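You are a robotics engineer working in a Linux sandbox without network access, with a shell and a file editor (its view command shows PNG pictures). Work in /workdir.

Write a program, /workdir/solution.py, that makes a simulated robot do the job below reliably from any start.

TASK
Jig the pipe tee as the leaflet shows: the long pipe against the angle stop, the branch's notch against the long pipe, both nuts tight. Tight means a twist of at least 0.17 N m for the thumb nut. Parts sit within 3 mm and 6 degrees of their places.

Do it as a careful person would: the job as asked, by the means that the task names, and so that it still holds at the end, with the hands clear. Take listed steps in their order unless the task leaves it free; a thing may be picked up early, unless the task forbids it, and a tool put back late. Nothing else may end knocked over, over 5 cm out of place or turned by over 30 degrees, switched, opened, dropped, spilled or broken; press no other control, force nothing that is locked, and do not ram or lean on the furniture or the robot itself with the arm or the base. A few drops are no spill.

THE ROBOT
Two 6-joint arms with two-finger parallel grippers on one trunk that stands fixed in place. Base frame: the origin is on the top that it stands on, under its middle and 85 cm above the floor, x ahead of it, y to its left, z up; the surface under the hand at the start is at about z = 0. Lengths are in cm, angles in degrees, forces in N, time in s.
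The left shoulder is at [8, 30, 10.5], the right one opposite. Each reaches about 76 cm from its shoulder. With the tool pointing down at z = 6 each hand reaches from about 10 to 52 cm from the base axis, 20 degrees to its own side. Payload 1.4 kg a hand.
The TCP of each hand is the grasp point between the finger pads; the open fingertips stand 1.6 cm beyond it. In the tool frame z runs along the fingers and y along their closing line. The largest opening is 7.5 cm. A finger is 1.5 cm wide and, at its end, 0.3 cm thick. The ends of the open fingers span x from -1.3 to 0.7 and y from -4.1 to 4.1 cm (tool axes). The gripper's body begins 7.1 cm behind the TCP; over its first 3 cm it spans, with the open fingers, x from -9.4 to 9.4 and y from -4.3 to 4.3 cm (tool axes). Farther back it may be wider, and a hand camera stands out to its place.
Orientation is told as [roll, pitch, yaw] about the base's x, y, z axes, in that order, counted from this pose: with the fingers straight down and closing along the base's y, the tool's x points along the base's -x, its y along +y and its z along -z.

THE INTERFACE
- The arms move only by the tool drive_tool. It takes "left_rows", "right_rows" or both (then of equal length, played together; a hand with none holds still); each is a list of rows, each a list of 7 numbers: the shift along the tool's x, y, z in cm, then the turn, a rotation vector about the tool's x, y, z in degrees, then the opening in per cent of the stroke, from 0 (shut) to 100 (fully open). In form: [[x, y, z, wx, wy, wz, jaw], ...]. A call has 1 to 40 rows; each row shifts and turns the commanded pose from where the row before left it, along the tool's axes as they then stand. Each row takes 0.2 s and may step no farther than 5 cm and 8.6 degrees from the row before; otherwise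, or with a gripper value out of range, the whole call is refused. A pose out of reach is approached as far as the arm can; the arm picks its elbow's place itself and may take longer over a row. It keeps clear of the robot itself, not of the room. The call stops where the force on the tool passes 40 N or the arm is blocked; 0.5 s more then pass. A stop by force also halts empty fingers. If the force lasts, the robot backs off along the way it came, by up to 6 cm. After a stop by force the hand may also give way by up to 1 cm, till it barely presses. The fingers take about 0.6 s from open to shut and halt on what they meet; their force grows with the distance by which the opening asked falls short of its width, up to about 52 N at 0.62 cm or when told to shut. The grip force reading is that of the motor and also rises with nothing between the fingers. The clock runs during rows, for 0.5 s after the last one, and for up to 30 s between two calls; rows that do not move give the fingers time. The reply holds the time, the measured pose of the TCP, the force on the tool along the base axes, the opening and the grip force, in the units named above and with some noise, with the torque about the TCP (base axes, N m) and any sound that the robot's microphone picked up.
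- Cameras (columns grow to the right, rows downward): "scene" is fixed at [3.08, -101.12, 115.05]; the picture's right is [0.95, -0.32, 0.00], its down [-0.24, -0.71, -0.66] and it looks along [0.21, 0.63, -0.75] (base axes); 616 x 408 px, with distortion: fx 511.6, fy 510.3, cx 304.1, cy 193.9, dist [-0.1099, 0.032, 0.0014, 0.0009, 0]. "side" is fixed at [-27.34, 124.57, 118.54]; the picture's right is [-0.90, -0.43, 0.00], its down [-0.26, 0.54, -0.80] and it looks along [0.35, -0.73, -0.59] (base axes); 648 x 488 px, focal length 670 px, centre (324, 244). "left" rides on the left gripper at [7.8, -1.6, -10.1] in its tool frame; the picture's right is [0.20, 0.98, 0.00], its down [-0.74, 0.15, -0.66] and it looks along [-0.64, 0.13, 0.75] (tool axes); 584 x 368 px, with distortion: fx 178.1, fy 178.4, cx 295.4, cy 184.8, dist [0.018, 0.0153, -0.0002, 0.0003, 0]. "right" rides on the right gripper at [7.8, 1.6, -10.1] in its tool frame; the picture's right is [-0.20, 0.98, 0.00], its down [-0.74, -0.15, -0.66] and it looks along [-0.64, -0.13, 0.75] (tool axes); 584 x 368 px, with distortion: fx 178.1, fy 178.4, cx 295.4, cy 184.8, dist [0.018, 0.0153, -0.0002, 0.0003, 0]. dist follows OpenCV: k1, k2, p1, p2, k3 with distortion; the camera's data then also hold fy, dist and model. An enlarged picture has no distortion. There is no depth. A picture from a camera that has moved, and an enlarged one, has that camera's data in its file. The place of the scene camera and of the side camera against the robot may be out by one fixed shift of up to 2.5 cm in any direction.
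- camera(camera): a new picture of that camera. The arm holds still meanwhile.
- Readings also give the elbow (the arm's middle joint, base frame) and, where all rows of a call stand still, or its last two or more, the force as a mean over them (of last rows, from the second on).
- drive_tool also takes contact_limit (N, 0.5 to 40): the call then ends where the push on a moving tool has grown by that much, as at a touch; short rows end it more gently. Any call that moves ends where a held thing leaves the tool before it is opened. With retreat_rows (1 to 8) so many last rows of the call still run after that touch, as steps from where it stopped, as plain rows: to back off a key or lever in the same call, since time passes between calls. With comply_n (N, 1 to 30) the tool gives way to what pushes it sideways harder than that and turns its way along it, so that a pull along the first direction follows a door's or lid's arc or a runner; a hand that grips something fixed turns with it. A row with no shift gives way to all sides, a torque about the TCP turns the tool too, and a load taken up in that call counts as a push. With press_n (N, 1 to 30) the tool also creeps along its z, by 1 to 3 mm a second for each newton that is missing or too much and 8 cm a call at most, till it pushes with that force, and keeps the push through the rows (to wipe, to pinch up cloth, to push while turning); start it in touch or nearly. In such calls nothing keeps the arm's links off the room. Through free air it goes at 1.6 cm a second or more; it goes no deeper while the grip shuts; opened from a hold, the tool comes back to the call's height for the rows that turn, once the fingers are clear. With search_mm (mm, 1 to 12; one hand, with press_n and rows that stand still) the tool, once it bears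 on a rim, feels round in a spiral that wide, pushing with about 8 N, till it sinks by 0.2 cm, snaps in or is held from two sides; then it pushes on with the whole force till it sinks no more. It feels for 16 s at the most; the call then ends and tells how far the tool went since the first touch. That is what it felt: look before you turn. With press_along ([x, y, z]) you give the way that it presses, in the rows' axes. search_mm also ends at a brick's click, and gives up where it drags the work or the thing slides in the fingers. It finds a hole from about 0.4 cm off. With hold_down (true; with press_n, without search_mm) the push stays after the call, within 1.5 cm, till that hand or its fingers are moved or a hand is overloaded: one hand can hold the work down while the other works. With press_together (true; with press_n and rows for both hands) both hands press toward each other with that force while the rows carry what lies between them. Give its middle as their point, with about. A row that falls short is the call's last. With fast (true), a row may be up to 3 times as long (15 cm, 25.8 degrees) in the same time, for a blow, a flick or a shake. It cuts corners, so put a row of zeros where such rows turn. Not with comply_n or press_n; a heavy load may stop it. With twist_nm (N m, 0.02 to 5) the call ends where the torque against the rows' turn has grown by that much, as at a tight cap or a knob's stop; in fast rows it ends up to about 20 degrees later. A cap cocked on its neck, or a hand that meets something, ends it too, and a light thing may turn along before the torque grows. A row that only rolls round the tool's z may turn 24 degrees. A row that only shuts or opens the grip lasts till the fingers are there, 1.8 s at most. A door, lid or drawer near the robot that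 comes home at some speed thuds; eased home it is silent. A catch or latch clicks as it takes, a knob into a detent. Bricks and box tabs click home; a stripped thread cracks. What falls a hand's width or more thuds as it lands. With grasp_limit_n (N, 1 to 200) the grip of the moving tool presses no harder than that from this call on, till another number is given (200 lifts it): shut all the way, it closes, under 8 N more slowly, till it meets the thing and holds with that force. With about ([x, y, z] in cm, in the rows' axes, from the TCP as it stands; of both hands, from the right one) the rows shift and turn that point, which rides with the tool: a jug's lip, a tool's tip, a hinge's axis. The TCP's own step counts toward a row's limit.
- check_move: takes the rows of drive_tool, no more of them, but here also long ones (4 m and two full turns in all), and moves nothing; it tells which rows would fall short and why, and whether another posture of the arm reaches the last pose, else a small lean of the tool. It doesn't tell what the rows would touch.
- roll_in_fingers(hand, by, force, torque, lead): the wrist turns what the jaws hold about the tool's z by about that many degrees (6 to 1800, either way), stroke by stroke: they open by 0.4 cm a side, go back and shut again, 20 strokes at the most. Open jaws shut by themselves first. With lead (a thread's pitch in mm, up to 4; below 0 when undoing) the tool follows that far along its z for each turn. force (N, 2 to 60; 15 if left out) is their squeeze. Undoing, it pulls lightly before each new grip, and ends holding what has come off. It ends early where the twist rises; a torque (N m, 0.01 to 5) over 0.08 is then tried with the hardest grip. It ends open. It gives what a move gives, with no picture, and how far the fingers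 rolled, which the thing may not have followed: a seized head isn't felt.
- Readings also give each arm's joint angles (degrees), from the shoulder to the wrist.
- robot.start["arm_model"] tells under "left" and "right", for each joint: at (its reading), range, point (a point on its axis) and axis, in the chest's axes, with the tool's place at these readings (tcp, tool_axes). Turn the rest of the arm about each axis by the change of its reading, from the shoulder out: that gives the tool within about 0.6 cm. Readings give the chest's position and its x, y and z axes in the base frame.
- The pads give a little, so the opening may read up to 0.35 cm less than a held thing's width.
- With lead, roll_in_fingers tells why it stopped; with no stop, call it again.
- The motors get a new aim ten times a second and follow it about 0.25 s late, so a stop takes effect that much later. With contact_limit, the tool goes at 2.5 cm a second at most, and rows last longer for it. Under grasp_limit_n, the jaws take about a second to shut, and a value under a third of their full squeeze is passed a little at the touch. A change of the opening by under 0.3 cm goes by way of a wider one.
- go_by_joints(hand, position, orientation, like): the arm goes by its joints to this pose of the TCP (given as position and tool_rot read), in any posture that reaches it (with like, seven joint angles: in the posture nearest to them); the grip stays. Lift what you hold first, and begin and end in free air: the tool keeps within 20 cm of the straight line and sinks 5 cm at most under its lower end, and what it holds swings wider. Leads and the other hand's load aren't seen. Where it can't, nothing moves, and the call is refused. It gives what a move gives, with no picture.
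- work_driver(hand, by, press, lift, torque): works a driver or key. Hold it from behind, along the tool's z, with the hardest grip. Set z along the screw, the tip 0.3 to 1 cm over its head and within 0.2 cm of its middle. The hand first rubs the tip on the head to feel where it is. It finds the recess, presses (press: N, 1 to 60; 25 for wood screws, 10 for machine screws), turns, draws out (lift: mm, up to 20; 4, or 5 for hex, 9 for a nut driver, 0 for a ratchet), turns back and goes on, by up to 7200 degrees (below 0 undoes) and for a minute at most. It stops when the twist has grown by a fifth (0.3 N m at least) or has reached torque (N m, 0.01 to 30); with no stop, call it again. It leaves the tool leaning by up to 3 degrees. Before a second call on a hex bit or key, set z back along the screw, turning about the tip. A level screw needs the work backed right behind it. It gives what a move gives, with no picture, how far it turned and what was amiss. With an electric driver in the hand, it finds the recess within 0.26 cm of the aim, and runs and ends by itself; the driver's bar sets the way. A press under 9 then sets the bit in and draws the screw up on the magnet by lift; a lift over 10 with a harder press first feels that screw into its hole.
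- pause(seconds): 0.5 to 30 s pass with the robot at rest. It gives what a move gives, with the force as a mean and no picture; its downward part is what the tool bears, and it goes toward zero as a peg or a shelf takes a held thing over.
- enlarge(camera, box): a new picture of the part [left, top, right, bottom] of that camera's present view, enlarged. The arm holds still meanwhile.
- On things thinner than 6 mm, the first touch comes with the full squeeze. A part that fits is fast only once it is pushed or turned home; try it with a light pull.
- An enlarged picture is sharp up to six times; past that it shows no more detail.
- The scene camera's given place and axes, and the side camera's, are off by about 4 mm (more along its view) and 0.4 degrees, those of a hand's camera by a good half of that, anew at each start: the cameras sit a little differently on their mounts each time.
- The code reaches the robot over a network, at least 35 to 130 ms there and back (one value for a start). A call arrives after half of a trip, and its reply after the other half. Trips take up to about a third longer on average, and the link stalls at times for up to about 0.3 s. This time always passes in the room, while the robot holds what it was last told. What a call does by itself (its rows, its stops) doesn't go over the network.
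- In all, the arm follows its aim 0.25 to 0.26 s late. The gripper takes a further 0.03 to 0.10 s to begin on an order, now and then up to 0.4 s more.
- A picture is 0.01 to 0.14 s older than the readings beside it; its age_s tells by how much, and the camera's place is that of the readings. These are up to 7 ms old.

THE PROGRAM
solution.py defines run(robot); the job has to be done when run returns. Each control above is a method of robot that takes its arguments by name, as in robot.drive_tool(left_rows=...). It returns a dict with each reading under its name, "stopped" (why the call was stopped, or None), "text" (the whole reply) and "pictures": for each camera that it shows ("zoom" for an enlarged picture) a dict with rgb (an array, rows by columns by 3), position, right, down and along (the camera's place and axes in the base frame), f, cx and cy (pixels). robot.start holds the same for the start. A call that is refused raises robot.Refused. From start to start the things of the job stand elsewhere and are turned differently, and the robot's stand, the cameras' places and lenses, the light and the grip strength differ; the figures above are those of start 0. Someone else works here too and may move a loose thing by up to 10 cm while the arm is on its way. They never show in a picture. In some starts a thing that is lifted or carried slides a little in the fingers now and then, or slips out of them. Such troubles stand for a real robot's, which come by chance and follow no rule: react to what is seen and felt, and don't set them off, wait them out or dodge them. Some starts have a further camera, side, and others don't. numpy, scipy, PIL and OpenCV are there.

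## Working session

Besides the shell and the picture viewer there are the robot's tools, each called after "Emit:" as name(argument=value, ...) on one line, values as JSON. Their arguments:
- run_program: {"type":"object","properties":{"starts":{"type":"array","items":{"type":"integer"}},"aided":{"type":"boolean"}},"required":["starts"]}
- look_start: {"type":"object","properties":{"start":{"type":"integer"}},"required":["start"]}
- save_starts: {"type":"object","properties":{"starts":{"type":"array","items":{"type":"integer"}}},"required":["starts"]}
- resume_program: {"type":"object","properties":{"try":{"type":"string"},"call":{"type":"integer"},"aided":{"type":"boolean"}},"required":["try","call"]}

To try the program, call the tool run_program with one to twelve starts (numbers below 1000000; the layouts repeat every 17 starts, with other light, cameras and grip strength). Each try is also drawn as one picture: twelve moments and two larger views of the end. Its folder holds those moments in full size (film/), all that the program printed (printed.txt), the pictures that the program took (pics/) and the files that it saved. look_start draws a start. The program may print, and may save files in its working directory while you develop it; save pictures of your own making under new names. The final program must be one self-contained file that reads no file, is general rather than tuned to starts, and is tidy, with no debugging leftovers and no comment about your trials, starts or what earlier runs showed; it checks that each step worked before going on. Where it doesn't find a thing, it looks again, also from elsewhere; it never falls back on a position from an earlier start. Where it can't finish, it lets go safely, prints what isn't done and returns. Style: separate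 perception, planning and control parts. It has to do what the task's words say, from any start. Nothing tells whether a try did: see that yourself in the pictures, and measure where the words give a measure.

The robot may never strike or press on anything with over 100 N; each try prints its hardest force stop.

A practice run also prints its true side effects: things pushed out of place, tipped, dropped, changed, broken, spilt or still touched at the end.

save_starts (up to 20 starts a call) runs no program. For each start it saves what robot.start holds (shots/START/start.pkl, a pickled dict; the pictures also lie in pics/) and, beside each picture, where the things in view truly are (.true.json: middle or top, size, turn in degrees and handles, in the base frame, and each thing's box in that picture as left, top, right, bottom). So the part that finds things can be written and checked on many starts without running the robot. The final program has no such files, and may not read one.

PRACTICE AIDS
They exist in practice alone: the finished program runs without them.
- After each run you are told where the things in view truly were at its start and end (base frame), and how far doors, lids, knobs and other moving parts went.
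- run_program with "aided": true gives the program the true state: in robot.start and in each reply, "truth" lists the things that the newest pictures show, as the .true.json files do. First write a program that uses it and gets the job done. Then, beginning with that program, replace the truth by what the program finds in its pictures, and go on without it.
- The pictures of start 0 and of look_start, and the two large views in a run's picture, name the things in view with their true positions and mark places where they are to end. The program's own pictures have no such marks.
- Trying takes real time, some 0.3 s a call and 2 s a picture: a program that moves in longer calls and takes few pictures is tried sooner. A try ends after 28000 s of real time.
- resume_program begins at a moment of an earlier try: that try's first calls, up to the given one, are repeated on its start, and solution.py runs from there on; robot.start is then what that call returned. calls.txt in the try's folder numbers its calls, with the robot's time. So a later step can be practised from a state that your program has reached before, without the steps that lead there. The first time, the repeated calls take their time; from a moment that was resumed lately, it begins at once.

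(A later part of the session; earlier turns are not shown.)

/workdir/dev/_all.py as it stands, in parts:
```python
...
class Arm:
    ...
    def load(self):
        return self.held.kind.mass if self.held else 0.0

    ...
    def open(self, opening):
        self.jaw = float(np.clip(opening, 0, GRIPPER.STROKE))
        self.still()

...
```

```bash
cd /workdir; cat src/j_skills.py
```

```text
class Handling:
    """Takes a part up and puts it down with one arm, by sight and by touch."""

    def __init__(self, arm, scene, part):
        self.arm, self.scene, self.part, self.kind = arm, scene, part, part.kind

    def locate(self, on_plate=False, prior=LYING):
        """Look at the part where it lies; gives the view."""
        arm, part = self.arm, self.part
        view = arm.look(self.kind.region(part.pose, 5.0 if on_plate else 2.0))
        view = on_plate and arm.sight_plate(self.scene, view) or view
        merit, pose = follow_loose(view, self.scene, part, prior)
        if merit < self.kind.convincing:
            raise Lost(part)
        part.pose = pose
        return view

    def study(self):
        """Look at the ends of a pipe, which the views from close by do not show."""
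        arm, part = self.arm, self.part
        views = []
        for side in (-1, 1):
            outward = side * part.pose[:3, 2]
            end = part.middle + (self.kind.shape.corners[:, 2].max() - 1.0) * outward
            for view in arm.tour(self.scene, end + lattice(*[(-2.2, 2.2)] * 3), 1, 0, (10, 19), outward + Z):
                if self.scene.slabs()[0].distance(part.middle) < 4:
                    arm.sight_plate(self.scene, arm.look(apply(self.scene.plate, PLATE.points)))
                views.append(view.placed(arm.camera))
        merit, pose = study_pipe(views, self.scene, part)
        if merit < self.kind.convincing:
            raise Lost(part)
        part.pose = pose

    def inspect(self):
        """Go and look whether a part that has been seated is still there."""
        if self.kind.is_pipe:
            return self.study()
        for _ in self.arm.tour(self.scene, self.kind.region(self.part.pose, 0.0), 1):
            self.locate(True)

    def regard(self, with_plate):
        """Look how the part sits in the fingers, and where the plate is from there."""
        arm = self.arm
        region = self.kind.region(arm.tool @ arm.hold, 1.0)
        if with_plate:
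            region = np.r_[region, ring(7, PLATE_HEIGHT, *arm.tool[:2, 3], count=8)]
        view = arm.look(region)
        view = with_plate and arm.sight_plate(self.scene, view) or view
        merit, pose = follow_held(view, self.scene, self.part, arm.tool, arm.hold)
        if merit > self.kind.convincing:
            arm.hold = inverse(arm.tool) @ pose
        self.part.pose = arm.tool @ arm.hold

    def standoff(self, grasp):
        """The shift that takes the fingertips from a grasp to just clear of the part."""
        tool = self.part.pose @ grasp
        way = approach_line(tool)
        reach = (apply(self.part.pose, self.kind.shape.corners) - apply(tool, GRIPPER.END * Z)) @ way
        return min(reach.max() + 0.8, 4.5) * way

    def take(self, stance):
        arm, part = self.arm, self.part
        part.pose, part.step = self.kind.nearest(part.pose, stance.pose), None
        standoff = self.standoff(stance.grasp)
        arm.visit(self.scene, raised(arm, moved(part.pose @ stance.grasp, standoff), 2.5))
        arm.open(stance.opening)
        views = []
        for _ in range(2):
            views.append(self.locate())
            if len(views) > 1 and not self.kind.is_pipe:
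                part.pose = triangulate(views, self.scene, part)
            distance, angle = gap(part.pose @ stance.grasp, stance.pose @ stance.grasp)
            if distance > 1.5 or angle > 12:
                raise Trouble(f"the {self.kind.name} lies otherwise than planned")
            arm.alight(moved(part.pose @ stance.grasp, standoff), unit(standoff), 0.1)
        if arm.feel(part.pose @ stance.grasp, 7) > 0.3:
            raise Trouble(f"the fingers met something on their way around the {self.kind.name}")
        if not self.kind.is_pipe:
            part.pose = triangulate(views + [arm.look(self.kind.region(part.pose, 1.0))], self.scene, part)
        note("at grasp", difference(part.pose @ stance.grasp, arm.tool) / [1, 1, 1, DEG, DEG, DEG])
        if not arm.shut(stance.width):
            raise Trouble(f"the fingers did not close on the {self.kind.name} as they should")
        slid = apply(inverse(arm.tool) @ part.pose, stance.grasp[:3, 3])
        arm.held, arm.hold = part, shift(slid[0], 0, slid[2]) @ stance.hold
        arm.line(moved(arm.tool, stance.rise * Z), 0.5)
        self.regard(False)

    def hover(self, goal, height):
        """Bring the held part exactly over a pose."""
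        arm, above = self.arm, moved(goal, height * Z)
        arm.visit(self.scene, raised(arm, above @ inverse(arm.hold), 1.6))
        for turn in range(5):
            self.regard(True)
            miss = difference(above, self.part.pose)
            note("hover", miss / [1, 1, 1, DEG, DEG, DEG])
            slack = 1.0 if turn < 3 else 2.5
            if turn and norm(miss[:2]) < 0.1 * slack and abs(miss[2]) < 0.5 and norm(miss[3:]) < slack * DEG:
                if arm.misses > 1:
                    raise Trouble("the fixture plate is not where it was")
                return
            if arm.solve(above @ inverse(arm.hold))[1] < 1:
                raise Trouble(f"the {self.kind.name} has slid too far in the fingers")
            arm.alight(above @ inverse(arm.hold))
        raise Trouble(f"the {self.kind.name} does not come to its place")

    def lower(self, goal, beyond=0.35):
        """Lower the held part to a pose and a little beyond; gives its height over the pose when it bears."""
        arm = self.arm
        arm.feel(moved(arm.tool, ((goal - arm.tool @ arm.hold)[2, 3] - beyond) * Z), 7)
        return (arm.tool @ arm.hold - goal)[2, 3]

    def lower_at(self, goal, height):
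        """Lift the held part off what it bears on, bring it over a pose, and lower it again."""
        arm = self.arm
        arm.line(moved(arm.tool, max(height + 0.3 - (arm.tool @ arm.hold - goal)[2, 3], 0.4) * Z), 0.3)
        arm.alight(moved(goal, (height + 0.3) * Z) @ inverse(arm.hold), Z, 0.05)
        return self.lower(goal)

    def gauge(self, excess):
        """The held part bears on something while it seems to be higher by an excess. The camera tells least along its
        line of sight, so that is where it has been misjudged."""
        arm = self.arm
        sight = unit(self.part.middle - arm.camera[:3, 3])
        if abs(excess) > 0.9:
            raise Trouble(f"the {self.kind.name} met something on its way down")
        error = np.r_[sight[:2] * np.clip(excess / sight[2], -0.45, 0.45), excess]
        arm.hold = inverse(arm.tool) @ moved(arm.tool @ arm.hold, -error)
        note("gauge", error)

    def insert(self, goal, entry):
        """Lower the held part into its holes. If it lands on their rims, try around that place."""
        along = unit((self.part.middle - self.arm.camera[:3, 3]) * [1, 1, 0])
        across, home = np.cross(Z, along), 0.3 if self.kind is NUT else 0.6
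        if self.kind is NUT:  # it sinks so little that the height of the stud's tip has to be felt first
            height = self.lower_at(moved(goal, 0.6 * across), entry + 0.5)
            if height < -0.25:
                raise Trouble("the stud is not where it should be")
        else:
            height = self.lower(goal)
            note("lowered", height)
            if height < home:
                return
        self.gauge(height - entry)
        height = entry
        for ahead, aside in ((0, 0), (1, 0), (-1, 0), (0, 1), (0, -1), (2, 0), (-2, 0), (1, 1), (-1, -1), (1, -1), (-1, 1)):
            height = self.lower_at(moved(goal, 0.16 * (ahead * along + aside * across)), max(height, entry))
            note("lowered", height)
            if height < home:
                return
        raise Trouble(f"the {self.kind.name} does not go home")

    def slide(self, goal, way):
        """Slide the held pipe along its vee blocks until it touches."""
        arm = self.arm
        arm.line(moved(arm.tool, 0.25 * Z), 0.15)
        stalls = 0
        for _ in range(7):
            left = (goal - arm.tool @ arm.hold)[:3, 3] @ way
            arm.line(moved(arm.tool, (max(left, 0) + 0.5) * way), 0.3, contact_limit=3 + 5 * self.kind.mass + 2 * stalls)
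            now = (goal - arm.tool @ arm.hold)[:3, 3] @ way
            note("slide", "%.2f %.2f" % (left, now), arm.reading("contact_force"), (arm.tool @ arm.hold - goal)[2, 3])
            stalls += now > left - 0.1
            if stalls > (2 if now > 0.4 else 0) or now < -self.kind.mass * 2:
                break
        self.lower(goal, 0.2)

    def release(self, opening):
        arm, part = self.arm, self.part
        part.pose = arm.tool @ arm.hold
        standoff = self.standoff(inverse(arm.hold))
        arm.open(opening)
        arm.still(2)
        arm.held = None
        arm.line(moved(arm.tool, standoff), 0.6)

    def pull_free(self):
        """Lift the held part a little; if it is stuck, leave it where it is."""
        arm = self.arm
        if all(arm.line(moved(arm.tool, 1.5 * Z), 0.3, contact_limit=14) for _ in range(2)):
            self.release(arm.reading("opening") + 1.2)
            self.locate(True)

    def put(self, stance, step):
        """Put the held part down on its way, or seat it for a step."""
        arm, part = self.arm, self.part
        if stance.use == "take":
            self.hover(stance.pose, 0.8)
            if self.lower(stance.pose) > 0.7:
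                raise Trouble(f"the {self.kind.name} met something on its way down")
        else:
            slide = self.scene.plate[:3, :3] @ step.slide
            self.hover(moved(stance.pose, -slide), step.entry + 0.7)
            self.insert(moved(stance.pose, -slide), step.entry)
            if slide.any():
                self.slide(stance.pose, unit(slide))
        self.release(stance.opening)
        if self.kind.is_pipe:
            self.study()
        elif stance.use == "seat":
            part.pose = stance.pose
            self.locate(True, SEATED)
        else:
            self.locate(True)
        note("put", difference(stance.pose, self.kind.nearest(part.pose, stance.pose)) / [1, 1, 1, DEG, DEG, DEG])
        if stance.use == "seat":
            if not step.fits(self.scene.plate, part.pose):
                raise Trouble(f"{step.name} does not sit right")
            part.pose, part.step = stance.pose, step


class Screwing:
    """Turns a nut that sits on its stud, stroke by stroke, with the hand as upright over it as the wrist allows."""

    WIDTH, OPENING = 2.48, 3.9
    STEP = 8.0   # degrees a row
    TWIST = 0.3  # N m: well over the 0.17 that counts as tight, since the joints' friction blurs the reading

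    def __init__(self, arms, scene, nut):
        self.scene, self.nut = scene, nut
        self.foot = moved(scene.plate @ nut.step.seat, (CLAMP_HEIGHT - THREAD_HEIGHT) * Z)  # where it meets the clamp
        choices = list(itertools.product(arms, (0, 10, 20), (0, 2, 4, 6)))
        merits = [min(self.adopt(arm, pitch, tilt), 170) + 30 * (not arm.parked) - pitch - 8 * tilt - 99 * (self.span < 60)
                  for arm, pitch, tilt in choices]
        self.adopt(*choices[np.argmax(merits)])
        note("screwing", self.arm.hand, choices[np.argmax(merits)][1:], self.first, self.last)

    def adopt(self, arm, pitch, tilt):
        """Choose the arm, its hand's pitch about the closing line and its tilt outward (degrees); gives through how
        wide an angle it can then turn."""
        self.arm, self.tilt = arm, outward_tilt(arm, self.foot, tilt)
        self.grasp = frame(TOOL_DOWN, 1.05 * Z) @ spin(Y, -pitch) @ shift(z=-1.05)
        angles = np.arange(0, 720, 3.0)
        labels, count = ndimage.label(arm.solve(self.tool(angles, 0.4))[1] > 3)
        widest = angles[labels == 1 + np.argmax(np.bincount(labels)[1:])] if count else [0.0]
        self.first, self.last = widest[0], widest[-1]
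        return self.span

    @property
    def span(self):
        return self.last - self.first

    @property
    def height(self):
        """Of the nut above the clamp."""
        return (self.nut.pose - self.foot)[2, 3]

    def tool(self, angle, lift=0.0):
        """The hand's pose at the nut, turned clockwise by so many degrees."""
        nut = moved(self.foot, (max(self.height, 0) + lift) * Z)
        return swung(nut @ spin(Z, -np.asarray(angle)) @ self.grasp, apply(nut, NUT.middle), self.tilt)

    def angle(self, near):
        turn = -angle_about(Z, self.tool(near)[:3, 0], self.arm.tool[:3, 0]) / DEG
        return near + turn

    def measure(self):
        """Look how far down the nut has come. One that has been turned cannot have got away."""
        arm = self.arm
        view = arm.look(np.r_[NUT.region(self.nut.pose, 1.0), ring(8, PLATE_HEIGHT, *self.foot[:2, 3], count=8)])
        view = arm.sight_plate(self.scene, view) or view
        merit, pose = follow_loose(view, self.scene, self.nut, prior_information((0.03, 0.03, 0.3, 0.3, 0.3, 0.3)))
        note("nut height", self.height, (pose - self.foot)[2, 3])
        if merit > NUT.convincing and norm((pose - self.foot)[:2, 3]) < 1.0:
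            return (pose - self.foot)[2, 3]
        if self.height > THREAD_HEIGHT - CLAMP_HEIGHT - LEAD / 2:
            raise Lost(self.nut)
        return self.height

    def __enter__(self):
        """Bring the open fingers around the nut."""
        arm, angles = self.arm, np.linspace(self.first, self.last, 20)
        middle = angles[np.argmax(arm.solve(self.tool(angles, 1.5))[1])]
        if self.span < 30:
            raise Trouble("no hand can turn the nut")
        arm.visit(self.scene, raised(arm, self.tool(middle, 1.6), 1.5))
        arm.open(self.OPENING)
        seen = self.measure()
        if seen < self.height - 0.4:
            self.nut.pose = moved(self.foot, max(seen, 0) * Z)
        arm.alight(arm.forward(raised(arm, self.tool(middle), 1.4)), Z, 0.1)
        if arm.feel(self.tool(middle), 7) > 0.3:
            raise Trouble("the fingers met something on their way around the nut")
        self.at = middle
        return self

    def __exit__(self, failure, *_):
        if not failure:
            self.arm.line(self.arm.forward(raised(self.arm, self.arm.tool, 2.5)), 0.6)

    def swing(self, goal, step, sink=0.0, **options):
        """Turn the hand to an angle, by so many degrees a row; tells whether that was stopped."""
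        angles = np.linspace(self.at, goal, int(np.ceil(abs(goal - self.at) / step)) + 2)[1:]
        stopped = self.arm.drive(moved(self.tool(angles), -np.outer(np.linspace(0, sink, len(angles)), Z)), **options)
        self.at = self.angle((self.at + goal) / 2)
        return bool(stopped)

    def stroke(self, most, grip, twist, step):
        """Take the nut afresh and turn it by up to so many degrees; gives how far, and whether it resisted."""
        arm, start = self.arm, max(self.last - most, self.first)
        if self.at > start + 5:
            self.swing(start, self.STEP)
        if not arm.shut(self.WIDTH, grip):
            raise Trouble("the fingers did not close on the nut as they should")
        start, goal = self.at, min(self.at + most, self.last)
        resisted = self.swing(goal, step, 0.05 + LEAD * (goal - start) / 360, twist_nm=twist)
        note("stroke", "%.0f" % (self.at - start), resisted, "h %.2f" % self.height, arm.reading("moment"), arm.reading("contact_force"), (arm.tool - self.tool(self.at))[:3, 3])
        self.nut.pose = moved(self.nut.pose, -LEAD * (self.at - start) / 360 * Z)
        arm.open(self.OPENING)
        return self.at - start, resisted

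    def run_down(self):
        """Spin the nut down until it is about to meet the clamp, which one nut alone would tip."""
        for _ in range(3):
            for _ in range(60):
                if self.height < 0.005:
                    break
                turned, resisted = self.stroke(self.height / LEAD * 360, 15, 0.15, self.STEP)
                if resisted and turned < 20:
                    break
            seen = self.measure()
            self.nut.pose = moved(self.foot, (seen > 0.25) * (seen - 0.08) * Z)
            if seen <= 0.25:
                return
        raise Trouble("a nut does not run down its stud")

    def tighten(self, most):
        """Turn the nut, by at most so many degrees a stroke, until it twice withstands the twist without giving."""
        firm = 0
        for _ in range(24):
            turned, resisted = self.stroke(most, 50, self.TWIST, 3.5 if not firm else 2.0)
            firm = firm + 1 if resisted and (not firm or turned < 25) else int(resisted)
            if firm >= 2:
                return
            most = 60 if resisted else most
        raise Trouble("a nut does not get tight")
```

```bash
cd /workdir; cat src/k_job.py; cat dev/hooks.py
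```

```text
# ============================================================================
# The job
# ============================================================================

class Job:
    MOST_ATTEMPTS = 30  # at one piece of the work, counting each carry and each recovery

    def __init__(self, robot):
        self.done = set()
        self.link = Link(robot)
        self.arms = [Arm(self.link, hand) for hand in HANDS]
        self.arms[0].partner, self.arms[1].partner = self.arms[::-1]
        self.scene = Scene(shift(200, 0, PLATE_HEIGHT))

    @property
    def workers(self):
        """The arms that have been calibrated."""
        return [arm for arm in self.arms if arm.calibrated]

    def look_out(self, arm, heading):
        """A wide view from high up; the heading counts in degrees towards the arm's own side."""
        arm.visit(self.scene, tucked(arm, np.sign(arm.kinematics.base[1]) * heading * DEG))
        return arm.look()

    def find_fixture(self):
        """Look round until two views agree on the plate's place."""
        seen = []
        for arm, heading in itertools.product(self.arms, (-15, -45, 15, 45)):
            plate = find_plate(self.look_out(arm, heading), arm.tool)
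            if plate is not None:
                for other in seen:
                    other = min(other @ HALF_TURNS, key=lambda pose: gap(pose, plate)[1])
                    distance, angle = gap(plate, other)
                    if distance < 3.5 and angle < 10:
                        self.scene = Scene(nudge(plate, difference(other, plate) / 2))
                        return True
                seen.append(plate)
        raise Trouble("the fixture plate is not to be seen")

    def plate_views(self, arm, count, seed):
        """Go and see the plate from several sides; gives the views that show it."""
        targets = apply(self.scene.plate, lattice(np.linspace(-11, 11, 4), np.linspace(-16, 16, 6), [0]))
        views = [arm.sight_plate(self.scene, view) for view in arm.tour(self.scene, targets, count, seed, (15, 20))]
        return [view for view in views if view]

    def calibrate(self, arm):
        """Learn an arm's errors from pictures of the plate, anew if too few of them agree; gives these."""
        for seed in (0, 3):
            arm.calibration, arm.calibrated, views = Calibration(arm.kinematics), False, []
            for turn in range(3):
                views += self.plate_views(arm, 6 - len(views), seed + turn) if len(views) < 6 else []
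            if len(views) >= 4:
                arm.calibrated = True
                return views
        return []

    def survey(self, centre, count, reach=16.0, seed=0):
        """Views of the table around a point, by the arm that is nearest."""
        arm = min(self.workers, key=lambda arm: norm(arm.calibration.base - centre))
        steps = np.linspace(-reach, reach, 7)
        return list(arm.tour(self.scene, centre * [1, 1, 0] + lattice(steps, steps, [2.5]), count, seed))

    def missing(self, kind):
        return sum(step.kind is kind for step in STEPS) - sum(part.kind is kind for part in self.scene.parts)

    def detect(self, views, low, high):
        """Add the missing parts that the views show within the bounds; gives the places of doubtful ones."""
        kinds = [kind for kind in KINDS if self.missing(kind)]
        hull = Hull(views, low, high, {kind.colour for kind in kinds}, self.scene.slabs())
        doubtful = []
        for kind in kinds:
            parts, places = find_parts(views, hull, kind, self.missing(kind), self.scene)
            self.scene.parts += parts
            doubtful += places if self.missing(kind) else []
        note("parts", [(part.kind.name[:4], part.middle.round(1)) for part in self.scene.parts])
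        return doubtful

    def search(self, places):
        """Look closely around these places, and then all over the work area, until no part is missing."""
        corners = np.concatenate([slab.corners for slab in self.scene.slabs()])
        low, high = corners.min(0), corners.max(0)
        patches = lattice([low[0] + 1, high[0] - 4], np.linspace(low[1], high[1], 5), [0])
        places = list(places) + sorted(patches, key=lambda patch: norm(patch - places[0]) if places else 0)
        for seed in range(14):
            if not places or not any(map(self.missing, KINDS)):
                break
            centre = places.pop(0)
            views = self.survey(centre, 4, 12.0, seed + 1)
            doubtful = self.detect(views, centre - 19, centre + 19) if views else []
            places[:0] = [place for place in doubtful[:1] if norm((place - centre)[:2]) > 8]

    def take_stock(self):
        """Calibrate the arms that can work at the plate, and find the boards and the parts."""
        scene, views = self.scene, []
        for arm in self.arms[::-1] if self.arms[0].parked else self.arms:
            if norm(arm.kinematics.base - scene.plate[:3, 3]) < 62:
                close = self.calibrate(arm)
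                if close:
                    scene.plate = orient_plate(close, scene.plate) if not views else scene.plate
                    views += close + [self.look_out(arm, heading) for heading in (-50, 0, 50)]
        if not self.workers:
            raise Trouble("the fixture plate is not seen clearly enough")
        middle = scene.plate[:3, 3]
        scene.boards = find_boards(views, middle - (30, 60, 0), middle + (30, 60, 0))
        for board in sorted(scene.boards, key=lambda board: board[1, 3]):
            views += self.survey(board[:3, 3], 4)
        corners = np.concatenate([slab.corners for slab in scene.slabs()])
        low, high = corners.min(0) - 12, corners.max(0) + 12
        scene.boards = find_boards(views, low, high)
        self.search(self.detect(views, low, high))
        return True

    def seated(self, step):
        return next((part for part in self.scene.parts if part.step is step), None)

    def nearest_worker(self, part):
        return min(self.workers, key=lambda arm: norm(arm.calibration.base - part.middle))

    def advance(self, step, setbacks):
        """Make one carry towards a step; tells whether the step is done."""
        if self.seated(step):
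            return True
        holder = next((arm for arm in self.arms if arm.held), None)
        if holder and holder.held.kind is not step.kind:
            self.let_go(holder)
            return False
        parts = [holder.held] if holder else [part for part in self.scene.parts if part.kind is step.kind and not part.step]
        if not parts:
            self.search([])
            raise Trouble(f"no {step.kind.name} is to be found")
        if step.kind.is_pipe and not holder:
            Handling(self.nearest_worker(parts[0]), self.scene, parts[0]).study()
        for part in parts:
            if not holder and step.fits(self.scene.plate, part.pose):
                part.pose, part.step = self.scene.plate @ step.seat, step
                return True
        cost, stances, part = np.inf, [], None
        for candidate in sorted(parts, key=lambda part: norm(part.middle - self.scene.plate[:3, 3])):
            plan = (*plan_carry(self.workers, self.scene, candidate, step, setbacks), candidate)
            cost, stances, part = plan if plan[0] < cost else (cost, stances, part)
            if cost < 8.0 and not setbacks:
                break
        if not stances:
            if not holder:
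                places = np.array([apply(self.scene.plate, step.seat[:3, 3])] + [part.middle for part in parts])
                near = [part for part in self.scene.parts if not part.step and norm(places - part.middle).min() < 14]
                raise Lost(*parts, *(part for part in near if part not in parts), how="seems to be out of reach")
            self.let_go(holder)
            raise Trouble(f"the hands cannot get the {step.kind.name} to its place")
        handling = Handling(stances[0].arm, self.scene, part)
        if not holder:
            handling.take(stances[0])
        handling.put(stances[1], step)
        return part.step is step

    def fit_nut(self, step, setbacks):
        """Put a nut on its stud and run it down; tells whether that is done."""
        if not self.advance(step, setbacks):
            return False
        with Screwing(self.workers, self.scene, self.seated(step)) as screwing:
            screwing.run_down()
        return True

    def tighten(self, step, most):
        with Screwing(self.workers, self.scene, self.seated(step)) as screwing:
            screwing.tighten(most)
        return True

    def recheck(self, kind):
        """See that a seated part which nothing holds has stayed in place; if not, its step is open again."""
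        part = next((part for part in self.scene.parts if part.kind is kind and part.step), None)
        if part:
            step, part.step = part.step, None
            self.done.discard(f"setting {step.name}")
            Handling(self.nearest_worker(part), self.scene, part).inspect()
            if step.fits(self.scene.plate, part.pose):
                part.pose, part.step = self.scene.plate @ step.seat, step
        return bool(part and part.step)

    def let_go(self, arm):
        """Lower what a hand holds until it bears on something, and open the fingers."""
        handling = Handling(arm, self.scene, arm.held)
        lowest = apply(arm.tool @ arm.hold, arm.held.kind.shape.corners)[:, 2].min()
        arm.feel(moved(arm.tool, -(lowest + 0.3) * Z), 7)
        handling.release(arm.reading("opening") + 1.5)

    def back_off(self):
        """Draw the working hand back from whatever it touches."""
        for arm in self.arms:
            if not arm.parked:
                if arm.held:
                    Handling(arm, self.scene, arm.held).pull_free()
                elif arm.jaw == 0:
                    arm.open(arm.reading("opening") + 1.2)
                arm.line(arm.forward(raised(arm, arm.tool, 3.5)), 0.6)

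    def recover(self, trouble, setbacks):
        """Get clear, see that the plate is in place, find what has been lost, and look at what it may have struck."""
        self.back_off()
        if isinstance(trouble, Lost):
            self.scene.parts = [part for part in self.scene.parts if part not in trouble.parts]
            self.done -= {f"setting {part.step.name}" for part in trouble.parts if part.step}
        for arm in self.workers:
            if arm.misses and not arm.parked:
                self.plate_views(arm, 2, setbacks)
        if isinstance(trouble, Lost):
            self.search([part.middle for part in trouble.parts])
        if isinstance(trouble, Dropped) and self.scene.slabs()[0].distance(trouble.parts[0].middle * [1, 1, 0]) < 5:
            seated = [part.kind for part in self.scene.parts if part.step]
            for kind, holder in ((STOP, PIN), (LONG_PIPE, CLAMP)):
                if holder not in seated:
                    self.recheck(kind)

    def tasks(self):
        """The work in the leaflet's order: for each piece its name and an attempt, which is given the number of
        setbacks so far and tells whether the piece is done."""
        first_nut, second_nut = STEPS[-2:]
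        return {"finding the fixture": lambda _: self.find_fixture(), "finding the parts": lambda _: self.take_stock(),
                **{f"setting {step.name}": functools.partial(self.fit_nut if step.kind is NUT else self.advance, step)
                   for step in STEPS},
                "tightening the second nut": lambda _: self.tighten(second_nut, 240),
                "tightening the first nut": lambda _: self.tighten(first_nut, 90),
                "checking the branch": lambda _: self.recheck(BRANCH)}

    def work(self):
        """Make attempts at the first piece of work that is open until none is; gives the names of those left undone."""
        tasks, attempts, setbacks, trouble = self.tasks(), collections.Counter(), collections.Counter(), None
        while True:
            undone = [name for name in tasks if name not in self.done]
            name = undone[0] if undone else None
            if not undone or attempts[name] >= self.MOST_ATTEMPTS:
                return undone
            attempts[name] += 1
            try:
                if trouble:
                    self.recover(trouble, setbacks[name])
                    trouble = None
                    continue
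                note("step", name)
                if tasks[name](setbacks[name]):
                    self.done.add(name)
                    note("done", name)
            except Trouble as new_trouble:
                trouble = new_trouble
                setbacks[name] += 1
                print(f"While {name}: {trouble}.")
                note("trouble", trouble)

    def withdraw(self):
        """Leave the hands empty and clear of the work."""
        for arm in self.arms * 2:
            try:
                if arm.held:
                    self.let_go(arm)
                arm.park(self.scene)
            except Trouble as trouble:
                print(f"While drawing back the {arm.hand} arm: {trouble}.")


def run(robot):
    job = Job(robot)
    undone = job.work()
    print(f"Giving up. Not done: {', '.join(undone)}." if undone else "The tee is jigged and both nuts are tight.")
    job.withdraw()
"""development wrapper: logs calls, saves views"""
import json,os,sys,time,pickle,traceback,importlib.util,glob
import numpy as np, cv2
cv2.setNumThreads(1)
np.set_printoptions(precision=2,suppress=True,linewidth=170)
class Stop(Exception): pass
def load():
    import types
    src=''.join(open(f).read() for f in sorted(glob.glob('/workdir/src/[a-z]_*.py')))
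    m=types.ModuleType('_all');m.__file__='_src.py';m.note=lambda *a:None;open('_src.py','w').write(src);sys.modules['_all']=m;exec(compile(src,'_src.py','exec'),m.__dict__);return m
def pack(v):
    return dict(rgb=cv2.imencode('.png',v.raw)[1],focal=v.focal,centre=v.centre,pose=v.pose,riders=[s.corners for s in v.riders],valid=np.packbits(v.valid>.5),size=v.size)
def install(S,robot):
    L=dict(notes=[],calls=[],f=open('log.txt','w'),t0=time.time(),n=0)
    def log(*a): print(f"[{L['n']} {L.get('t',0):.0f}s {time.time()-L['t0']:.0f}r]",*a,file=L['f'],flush=True)
    L['log']=log
    L['y0']={0:-9,1:6,2:1,3:-9,4:-9,5:21,6:-4,7:11,8:-9,9:1,10:31,11:-9,12:-9,13:1,14:6,15:-9,16:41}[int(os.getcwd().split('start')[-1])%17] if 'start' in os.getcwd() else None
    call0=S.Link.call
    def call(self,control,**k):
        r=call0(self,control,**k);L['n']+=1;L['t']=self.readings['time_s']
        if 'time_s' in r: L['lastmove']=L['n']
        if r.get('stopped') and 'as much as was asked' not in r['stopped']: log('   stopped:',control,r['stopped'][:230])
        if r.get('truth'): L['truth']=r['truth']
        if control=='drive_tool' and not r.get('stopped') and ('out of reach' in r['text'] or 'sound' in r['text']): log('   text:',[l[:160] for l in r['text'].split('\n') if 'out of reach' in l or 'sound' in l])
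        L['calls'].append((control,k,{a:b for a,b in r.items() if a!='pictures'}))
        return r
    S.Link.call=call
    init0=S.View.__init__
    def init(self,picture,*a,**k):
        init0(self,picture,*a,**k);self.call=L['n']
    S.View.__init__=init
    def note(what,*a):
        if what=='plate':
            arm,view,fit=a;plate=L['job'].scene.plate;t=arm.tool;d=S.difference(plate@S.inverse(fit.pose)@t,t)
            log('plate',arm.hand,'sup %.2f n %d'%(fit.support,fit.count),d[:3],d[3:]/S.DEG)
            L['notes'].append(('plate',meta(view),fit.pose,fit.support))
        elif what=='part':
            label,kind,view,pose,fit=a;d=S.difference(fit.pose,pose)
            log(label,kind,'sup %.2f n %d'%(fit.support,fit.count),fit.pose[:3,3],'d',d[:3],d[3:]/S.DEG)
            truth_line(kind,fit.pose)
            L['notes'].append(('part',meta(view),fit.pose,fit.support,kind.name,label,pose))
        elif what=='study':
            kind,views,pose,fit,fits=a
            log('study',kind,'sup %.2f n %d'%(fit.support,fit.count),fit.pose[:3,3],'axis',fit.pose[:3,2],'x',fit.pose[:3,0],np.array(sorted([f.support for f in fits])[::-3][:6]))
            truth_line(kind,fit.pose);L['notes'].append(('study',meta(views[0]),[meta(v) for v in views],kind.name,pose,fit.pose,L['job'].scene.plate))
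        elif what=='trouble':
            log(what,*a);L['troubles']=L.get('troubles',0)+1
            if L['troubles']>json.load(open('/workdir/dev/cfg.json')).get('troubles',3): raise RuntimeError('too many troubles')
        elif what=='done':
            L['troubles']=0;save_state(S,L['job'],L,'stock' if a[0]=='finding the parts' else a[0])
            if a[0]==L.get('until'): raise Stop()
        elif what=='fixed': L['notes'].append(('fixed',meta(a[1])))
        else: log(what,*a)
    def truth_line(kind,pose):
        tr=[t for t in L.get('truth',[]) if t['name'].endswith(kind.name)];y0=L.get('y0')
        if tr and y0 is not None:
            m=S.apply(S.shift(32.5,y0,3)@S.inverse(L['job'].scene.plate)@pose,kind.middle);t=min(tr,key=lambda t:S.norm(m-t['centre']))
            L['f'].write('        err %s true %s yaw %s tilt %s\n'%(m-t['centre'],np.array(t['centre'])-[32.5,y0,3],t['yaw'],t['tilt']))
    def meta(v): return dict(call=v.call,pose=v.pose,riders=[s.corners for s in v.riders])
    L['meta']=meta
    S.note=note
    return L

def save_state(S,job,L,tag):
    class P(pickle.Pickler):
        def persistent_id(s,o):
            if isinstance(o,(S.Kind,S.Step)): return o.name
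    d=dict(start={k:v for k,v in L['start'].items() if k!='truth'},scene=job.scene,arms=[{k:v for k,v in a.__dict__.items() if k not in('link','partner','view')} for a in job.arms],
           extra={k:v for k,v in job.__dict__.items() if k not in('link','arms','scene')})
    P(open(f"state_{job.link.readings['time_s']:.2f}.pkl",'wb')).dump(d);L['log']('STATE',tag,'resume at',L.get('lastmove'))
def load_state(S,robot,path=None):
    class U(pickle.Unpickler):
        def persistent_load(s,n): return [o for o in S.KINDS+S.STEPS if o.name==n][0]
    f=path or sorted(glob.glob(f"/workdir/runs/*_start{os.getcwd().split('start')[-1]}/state_{robot.start['time_s']:.2f}.pkl"))[-1]
    d=U(open(f,'rb')).load()
    class R: start=d['start']
    job=S.Job(R);job.link.robot=robot;job.link.readings.update(robot.start);job.scene=d['scene'];job.__dict__.update(d['extra'])
    for a,x in zip(job.arms,d['arms']): a.__dict__.update(x)
    return job,d['start']
```

```bash
cd /workdir; cat dev/lg dev/lt dev/off.py dev/show.py; W=200 dev/lt 027_start70 235 300 | head -90
```

```text
#!/bin/bash
# lg RUN [pattern to drop]
f=/workdir/runs/$1/log.txt
if grep -q "STATE stock" $f; then grep -A100000 "STATE stock" $f; else cat $f; fi | grep -v "${2:-alight\|guess}" | sed 's/np.float64//g; s/  */ /g; s/\[ /[/g; s/ [0-9]*r\]/]/' | cut -c1-${W:-170}
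#!/bin/bash
# lt RUN from to [drop]: log between two sim times
awk -v a=$2 -v b=$3 '{ if (match($0,/^\[[0-9]+ [0-9]+s/)) { split($0,x," "); t=x[2]+0 } if (t>=a && t<=b) print }' /workdir/runs/$1/log.txt | grep -v "${4:-alight\|plate \|STATE\|step \|done }" | sed 's/np.float64//g; s/array//g; s/  */ /g; s/\[ /[/g; s/ [0-9]*r\]/]/; s/(\[/[/g; s/\])/]/g' | cut -c1-${W:-150}
"""load a saved state offline"""
import sys,glob,os,time
sys.path[:0]=['/workdir/dev']
os.makedirs('/tmp/off',exist_ok=True);os.chdir('/tmp/off')
from hooks import *
S=load();globals().update({k:v for k,v in S.__dict__.items() if not k.startswith('__')})
def state(run,t=None):
    fs=sorted(glob.glob(f'/workdir/runs/{run}/state_*.pkl'),key=lambda f:float(f.split('_')[-1][:-4]))
    f=fs[-1] if t is None else min(fs,key=lambda f:abs(float(f.split('_')[-1][:-4])-t))
    T=float(f.split('_')[-1][:-4]);d=pickle.load(open(f'/workdir/runs/{run}/out.pkl','rb'))
    class R: start=[c[2] for c in d['calls'] if abs(c[2].get('time_s',-9)-T)<0.006][-1]
    return load_state(S,R,f)[0]
"""show.py RUN call call ... : pictures with the fits drawn"""
from lib import *
def show(d,calls,sc=1.0,cols=3,raw=False):
    d=d if '/' in d else '/workdir/runs/'+d
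    o=pickle.load(open(d+'/out.pkl','rb'));ims=[];K={k.name:k for k in KINDS}
    for c in calls:
        ns=[n for n in o['notes'] if n[1]['call']==c]
        if not ns: p=pic_of(d,c,o['calls']);im=cv2.resize(p['rgb'][...,::-1],None,fx=sc,fy=sc)
        else:
            v=view_of(d,ns[-1][1],o['calls']);items=[]
            if not raw:
              for n in ns:
                T=v.pose@inverse(n[1]['pose'])
                items.append((PLATE,T@n[2],(255,0,255)) if n[0]=='plate' else (K[n[4]].shape,T@n[2]))
            im=draw(v,items,sc)
        cv2.putText(im,str(c),(5,20),0,.7,(0,255,255),2);ims.append(cv2.resize(im,(int(584*sc),int(368*sc))))
    mont(ims,cols)
if __name__=='__main__':
    a=[x for x in sys.argv[2:] if x[0]!='-'];show(sys.argv[1],list(map(int,a)),1.0 if len(a)>4 else 1.4,3 if len(a)>4 else 2,'-r' in sys.argv)
[130 239s] guess locking pin 0.559634253559246 0.66 [25.39 44.93 1.02]
[130 239s] parts [('angl', [37.3, 10.8, 5.3]), ('vee ', [27.4, 32.1, 2.9]), ('vee ', [39.4, 31.9, 3. ]), ('vee ', [33.5, 32. , 2.9]), ('lock', [39.8, 11.1, 4.4]), ('brid', [31.2, -43.7, 1.8]), ('thum'
[130 239s] route locking pin 9.7 [('l', 0.1, 0), ('l', 0.1, 0), ('l', 3.0, 0), ('l', 1.8, 0)]
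[133 256s] 0.69 locking pin sup 0.76 n 206 [24.72 42.36 0.85] d [-0.16 0.18 -0.18] [-0.91 0.17 -0.05]
 err [-0.22 0.32 -0.3 ] true [-7.4 45.9 -1.9] yaw 167.0 tilt 94
[135 259s] stopped: drive_tool stopped in row 2 (left hand): the force on the tool passed its limit at 46 N (the readings are from after the stop); the commanded pose is now the measured one
[136 261s] stopped: drive_tool stopped in row 5 (left hand): the force on the tool passed its limit at 48 N (the readings are from after the stop); the commanded pose is now the measured one
[137 262s] stopped: drive_tool stopped in row 6 (left hand): the force on the tool passed its limit at 46 N (the readings are from after the stop); the commanded pose is now the measured one
[138 262s] 0.66 locking pin sup 0.74 n 205 [24.63 42.4 0.75] d [-0.08 0.03 -0.05] [-1.04 0.19 -0.02]
 err [-0.3 0.35 -0.4 ] true [-7.4 45.9 -1.9] yaw 167.0 tilt 94
[138 262s] joint locking pin sup 0.64 n 411 [24.67 42.42 0.72] d [0.03 0.02 0.02] [-1.16 0.22 -0.14]
 err [-0.26 0.37 -0.44] true [-7.4 45.9 -1.9] yaw 167.0 tilt 94
[139 264s] stopped: drive_tool stopped in row 5 (left hand): the force on the tool passed its limit at 44 N (the readings are from after the stop); the commanded pose is now the measured one
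[140 266s] stopped: drive_tool stopped in row 5 (left hand): the force on the tool passed its limit at 48 N (the readings are from after the stop); the commanded pose is now the measured one
[141 267s] stopped: drive_tool stopped in row 6 (left hand): the force on the tool passed its limit at 45 N (the readings are from after the stop); the commanded pose is now the measured one
[142 269s] stopped: drive_tool stopped in row 6 (left hand): the force on the tool passed its limit at 50 N (the readings are from after the stop); the commanded pose is now the measured one
[143 270s] feel 4.37 [-0.1 -2.3 5.2] True
[144 271s] feel 4.38 [1.3 -1. 3.6] True
[144 271s] trouble the fingers met something on their way around the locking pin
[145 273s] route locking pin 10.0 [('l', 0.3, 0), ('l', 0.2, 0), ('l', 3.0, 0), ('l', 1.8, 0)]
[148 288s] 0.67 locking pin sup 0.73 n 207 [24.81 42.32 0.81] d [0.14 -0.09 0.15] [-0.95 0.18 -0.11]
 err [-0.11 0.28 -0.33] true [-7.4 45.9 -1.9] yaw 167.0 tilt 94
[149 291s] stopped: drive_tool stopped in row 6 (left hand): the force on the tool passed its limit at 42 N (the readings are from after the stop); the commanded pose is now the measured one
[151 294s] stopped: drive_tool stopped in row 2 (left hand): the force on the tool passed its limit at 46 N (the readings are from after the stop); the commanded pose is now the measured one
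[152 295s] stopped: drive_tool stopped in row 6 (left hand): the force on the tool passed its limit at 44 N (the readings are from after the stop); the commanded pose is now the measured one
[153 295s] 0.65 locking pin sup 0.73 n 204 [24.68 42.33 0.75] d [-0.13 0.01 -0.02] [-1.09 0.21 0.23]
 err [-0.25 0.29 -0.4 ] true [-7.4 45.9 -1.9] yaw 167.0 tilt 94
[153 295s] joint locking pin sup 0.55 n 412 [24.72 42.46 0.46] d [0.04 0.13 -0.24] [-0.13 0.03 -1.02]
 err [-0.17 0.41 -0.65] true [-7.4 45.9 -1.9] yaw 167.0 tilt 94
[154 297s] stopped: drive_tool stopped in row 5 (left hand): the force on the tool passed its limit at 45 N (the readings are from after the stop); the commanded pose is now the measured one
[155 299s] stopped: drive_tool stopped in row 6 (left hand): the force on the tool passed its limit at 45 N (the readings are from after the stop); the commanded pose is now the measured one
[156 300s] stopped: drive_tool stopped in row 6 (left hand): the force on the tool passed its limit at 48 N (the readings are from after the stop); the commanded pose is now the measured one
```

```bash
cd /workdir; python dev/show.py 027_start70 133 138 153 -r; ls runs/027_start70 | head -30; python - <<'E'
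import pickle,numpy as np
np.set_printoptions(precision=1,suppress=True,linewidth=170)
d=pickle.load(open('/workdir/runs/027_start70/out.pkl','rb'))
for i in (130,131,132,133,134,135,136,138,139):
    c=d['calls'][i];r=c[2]
    if 'left_position' in r: print(i+1,c[0],r['left_position'],r['left_tool_rot'],r['left_joint angles'],r['left_contact_force'],r['left_elbow'])
print(d['calls'][134][2]['text'])
E
```

```text
_src.py
calls.txt
film
film.png
log.txt
out.pkl
pics
printed.txt
solution.py
state_1029.00.pkl
state_119.80.pkl
state_1263.50.pkl
state_1330.80.pkl
state_1366.40.pkl
state_1396.20.pkl
state_1407.20.pkl
state_15.30.pkl
state_173.00.pkl
state_204.80.pkl
state_448.40.pkl
state_498.20.pkl
state_537.40.pkl
state_582.70.pkl
state_649.20.pkl
state_754.00.pkl
state_800.80.pkl
131 drive_tool [25.07, 50.15, 7.42] [-2.6, -0.4, 79.5] [-52.1, 9.1, 0.0, 106.4, 63.0, 87.9, 27.4] [0.2, 0.5, 0.2] [9.82, 34.9, 36.6]
132 drive_tool [25.06, 50.16, 7.41] [-2.7, -0.3, 79.7] [-52.2, 9.2, 0.0, 106.3, 63.0, 87.7, 27.5] [0.0, -1.2, 0.1] [9.82, 34.9, 36.6]
134 drive_tool [24.82, 50.4, 5.7] [-1.3, -3.8, 80.2] [-51.3, 7.7, 0.0, 111.4, 56.8, 90.7, 28.8] [4.8, -9.9, 33.2] [9.51, 34.29, 36.68]
135 drive_tool [24.93, 50.64, 6.22] [-1.4, -4.9, 80.0] [-51.2, 7.0, 0.0, 110.9, 57.1, 91.1, 28.7] [3.8, -7.6, 16.9] [9.3, 34.11, 36.72]
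136 drive_tool [24.79, 50.65, 6.22] [-1.0, -4.7, 80.0] [-51.2, 7.2, 0.0, 110.7, 57.5, 91.4, 28.7] [3.5, -6.8, 16.9] [9.29, 34.18, 36.7]
137 drive_tool [24.71, 50.62, 6.22] [-0.9, -4.6, 79.8] [-51.3, 7.2, 0.0, 110.7, 57.6, 91.4, 28.5] [2.8, -6.4, 16.9] [9.29, 34.18, 36.7]
139 drive_tool [24.58, 50.59, 6.28] [-0.5, -3.9, 79.8] [-51.4, 7.7, 0.0, 110.1, 58.5, 91.4, 28.4] [2.4, -6.9, 17.3] [9.51, 34.3, 36.69]
140 drive_tool [24.52, 50.63, 6.26] [-0.6, -4.2, 79.7] [-51.5, 7.4, 0.0, 110.5, 58.2, 91.5, 28.1] [3.8, -6.2, 16.9] [9.38, 34.19, 36.71]
time_s: 259.0
left_position: [24.93, 50.64, 6.22]
left_tool_rot: [-1.4, -4.9, 80.0]
left_contact_force: [3.8, -7.6, 16.9]
left_moment: [1.91, 0.75, -0.23]
left_opening: 4.05
left_gripper_force: 0.1
left_joint angles: [-51.2, 7.0, 0.0, 110.9, 57.1, 91.1, 28.7]
left_elbow: [9.3, 34.11, 36.72]
right_position: [8.87, -46.64, 21.51]
right_tool_rot: [-0.2, -20.2, -80.6]
right_contact_force: [0.0, 0.4, 0.0]
right_moment: [-0.04, 0.04, -0.03]
right_opening: 7.5
right_gripper_force: 0.1
right_joint angles: [-80.0, -26.4, 0.0, 103.2, 83.1, 90.4, 0.5]
right_elbow: [4.31, -20.38, 34.23]
left joints allow a turn about the tool's z of: [160.0, -90.0]
chest position: [-0.0, -0.0, 10.49]
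chest axes: [[1.0, 0.0, 0.0001], [0.0, 1.0, 0.0004], [-0.0001, -0.0004, 1.0]]
stops so far: 1, the hardest at 46 N
stopped in row 2 (left hand): the force on the tool passed its limit at 46 N (the readings are from after the stop); the commanded pose is now the measured one
```

View /workdir/dev/a.png

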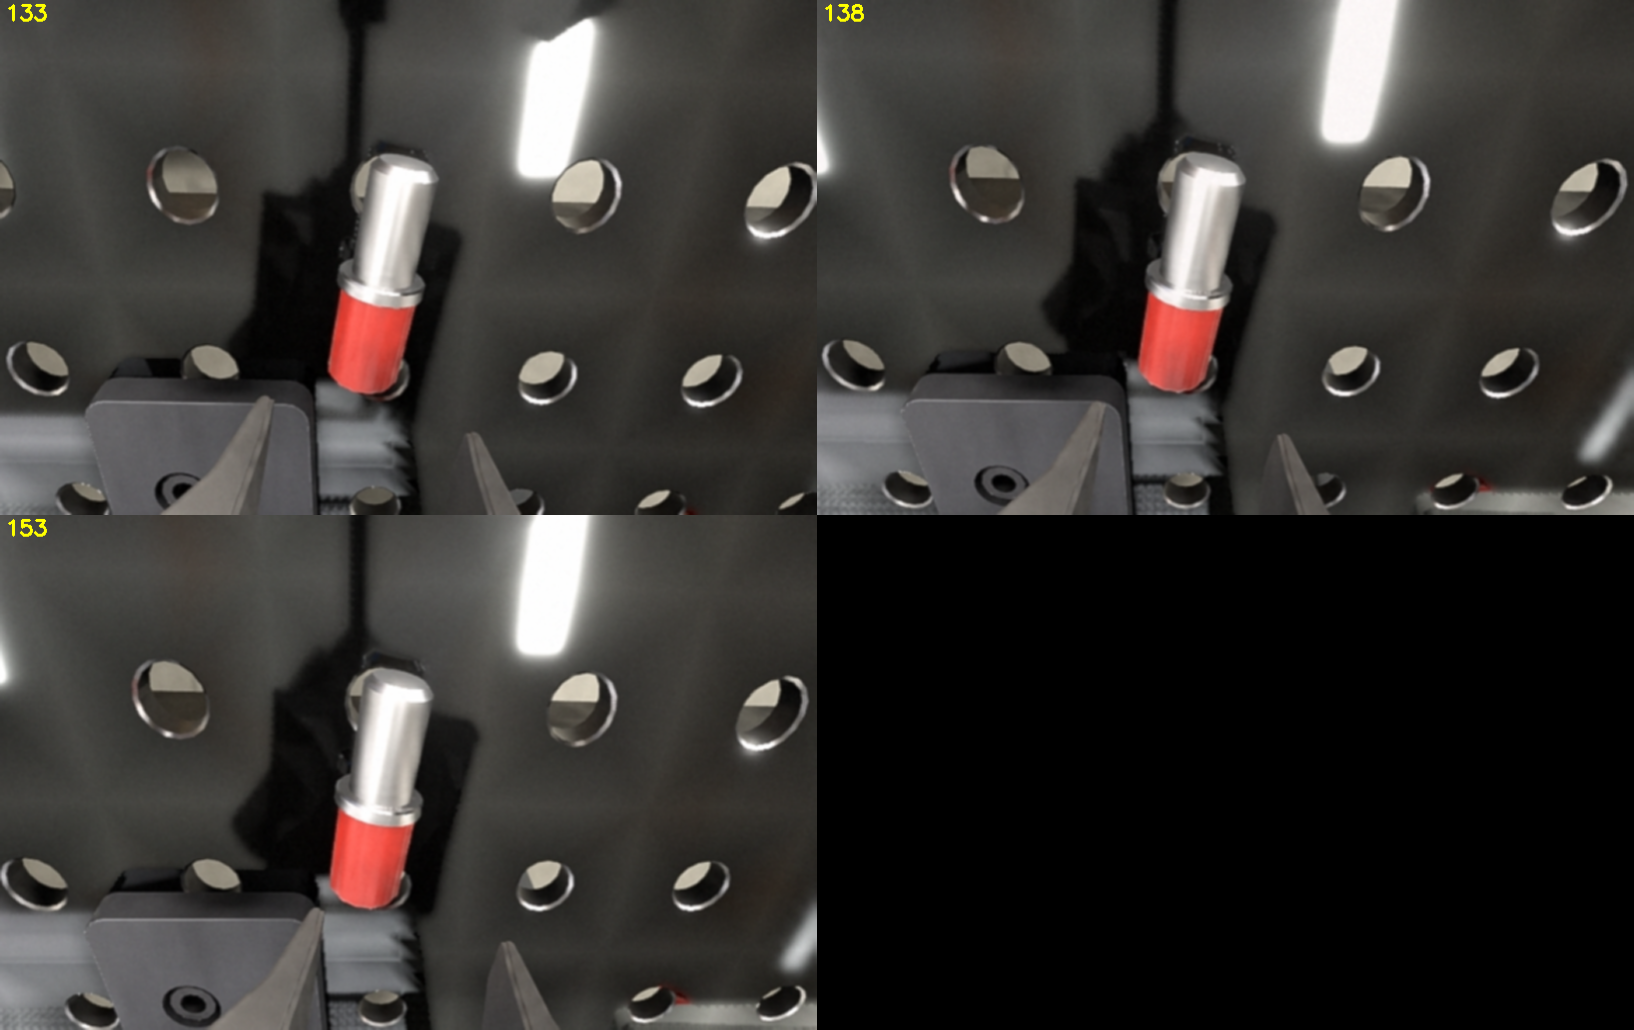

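```bash
cd /workdir; ls runs/027_start70/film runs/027_start70/pics | head -24; python - <<'E'
import cv2,glob,numpy as np
fs=sorted(glob.glob('/workdir/shots/*/pics/000_scene.png'),key=lambda f:int(f.split('/')[3]))
print(len(fs))
import json
for n in (2,):
    t=json.load(open(f'/workdir/shots/{n}/pics/000_scene.true.json'))
    for x in (t if isinstance(t,list) else t['things']): print({k:v for k,v in x.items() if k in('name','centre','size','top')})
E
```

```text
runs/027_start70/film:
00_0s.png
01_40s.png
02_79s.png
03_158s.png
04_224s.png
05_321s.png
06_467s.png
07_643s.png
08_837s.png
09_1038s.png
10_1214s.png
11_1420s.png

runs/027_start70/pics:
000_left.json
000_left.png
000_right.json
000_right.png
000_scene.json
000_scene.png
000_side.json
000_side.png
005_left.json
17
{'name': 'vee block', 'centre': [39.6, 34.2, 3.0], 'size': [7.4, 2.8, 4.2]}
{'name': 'vee block', 'centre': [33.6, 34.2, 3.0], 'size': [7.4, 2.8, 4.2]}
{'name': 'vee block', 'centre': [27.6, 34.3, 3.0], 'size': [7.4, 2.8, 4.2]}
{'name': 'angle stop', 'centre': [21.2, 34.3, 4.4], 'size': [7.4, 4.2, 4.6]}
{'name': 'locking pin', 'centre': [35.3, 40.7, 2.8], 'size': [2.2, 2.2, 5.6]}
{'name': 'locking pin', 'centre': [24.0, 42.8, 2.8], 'size': [2.2, 2.2, 5.6]}
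{'name': 'long pipe', 'centre': [27.2, -25.0, 3.3], 'size': [3.4, 3.4, 24.5]}
{'name': 'notched branch pipe', 'centre': [34.6, -33.4, 3.3], 'size': [3.4, 3.4, 11.8]}
{'name': 'bridge clamp', 'centre': [32.3, -41.5, 1.8], 'size': [7.4, 2.2, 2.1]}
{'name': 'thumb nut', 'centre': [36.9, 25.7, 2.9], 'size': [2.5, 2.5, 1.6]}
{'name': 'thumb nut', 'centre': [20.2, 21.1, 2.9], 'size': [2.5, 2.5, 1.6]}
{'name': 'tooling board', 'centre': [31.1, 29.7, 1.1], 'size': [20.0, 26.0, 2.1]}
{'name': 'pipe board', 'centre': [28.1, -30.0, 1.2], 'size': [20.0, 26.0, 2.3]}
{'name': 'gas nozzle', 'centre': [51.3, -52.8, 2.7], 'size': [2.2, 2.2, 7.4]}
{'name': 'hollow metal block', 'centre': [59.2, -10.9, 5.6], 'size': [8.0, 8.0, 9.6]}
{'name': 'steel test strip', 'centre': [28.0, -54.0, 0.3], 'size': [12.0, 5.0, 0.6]}
```

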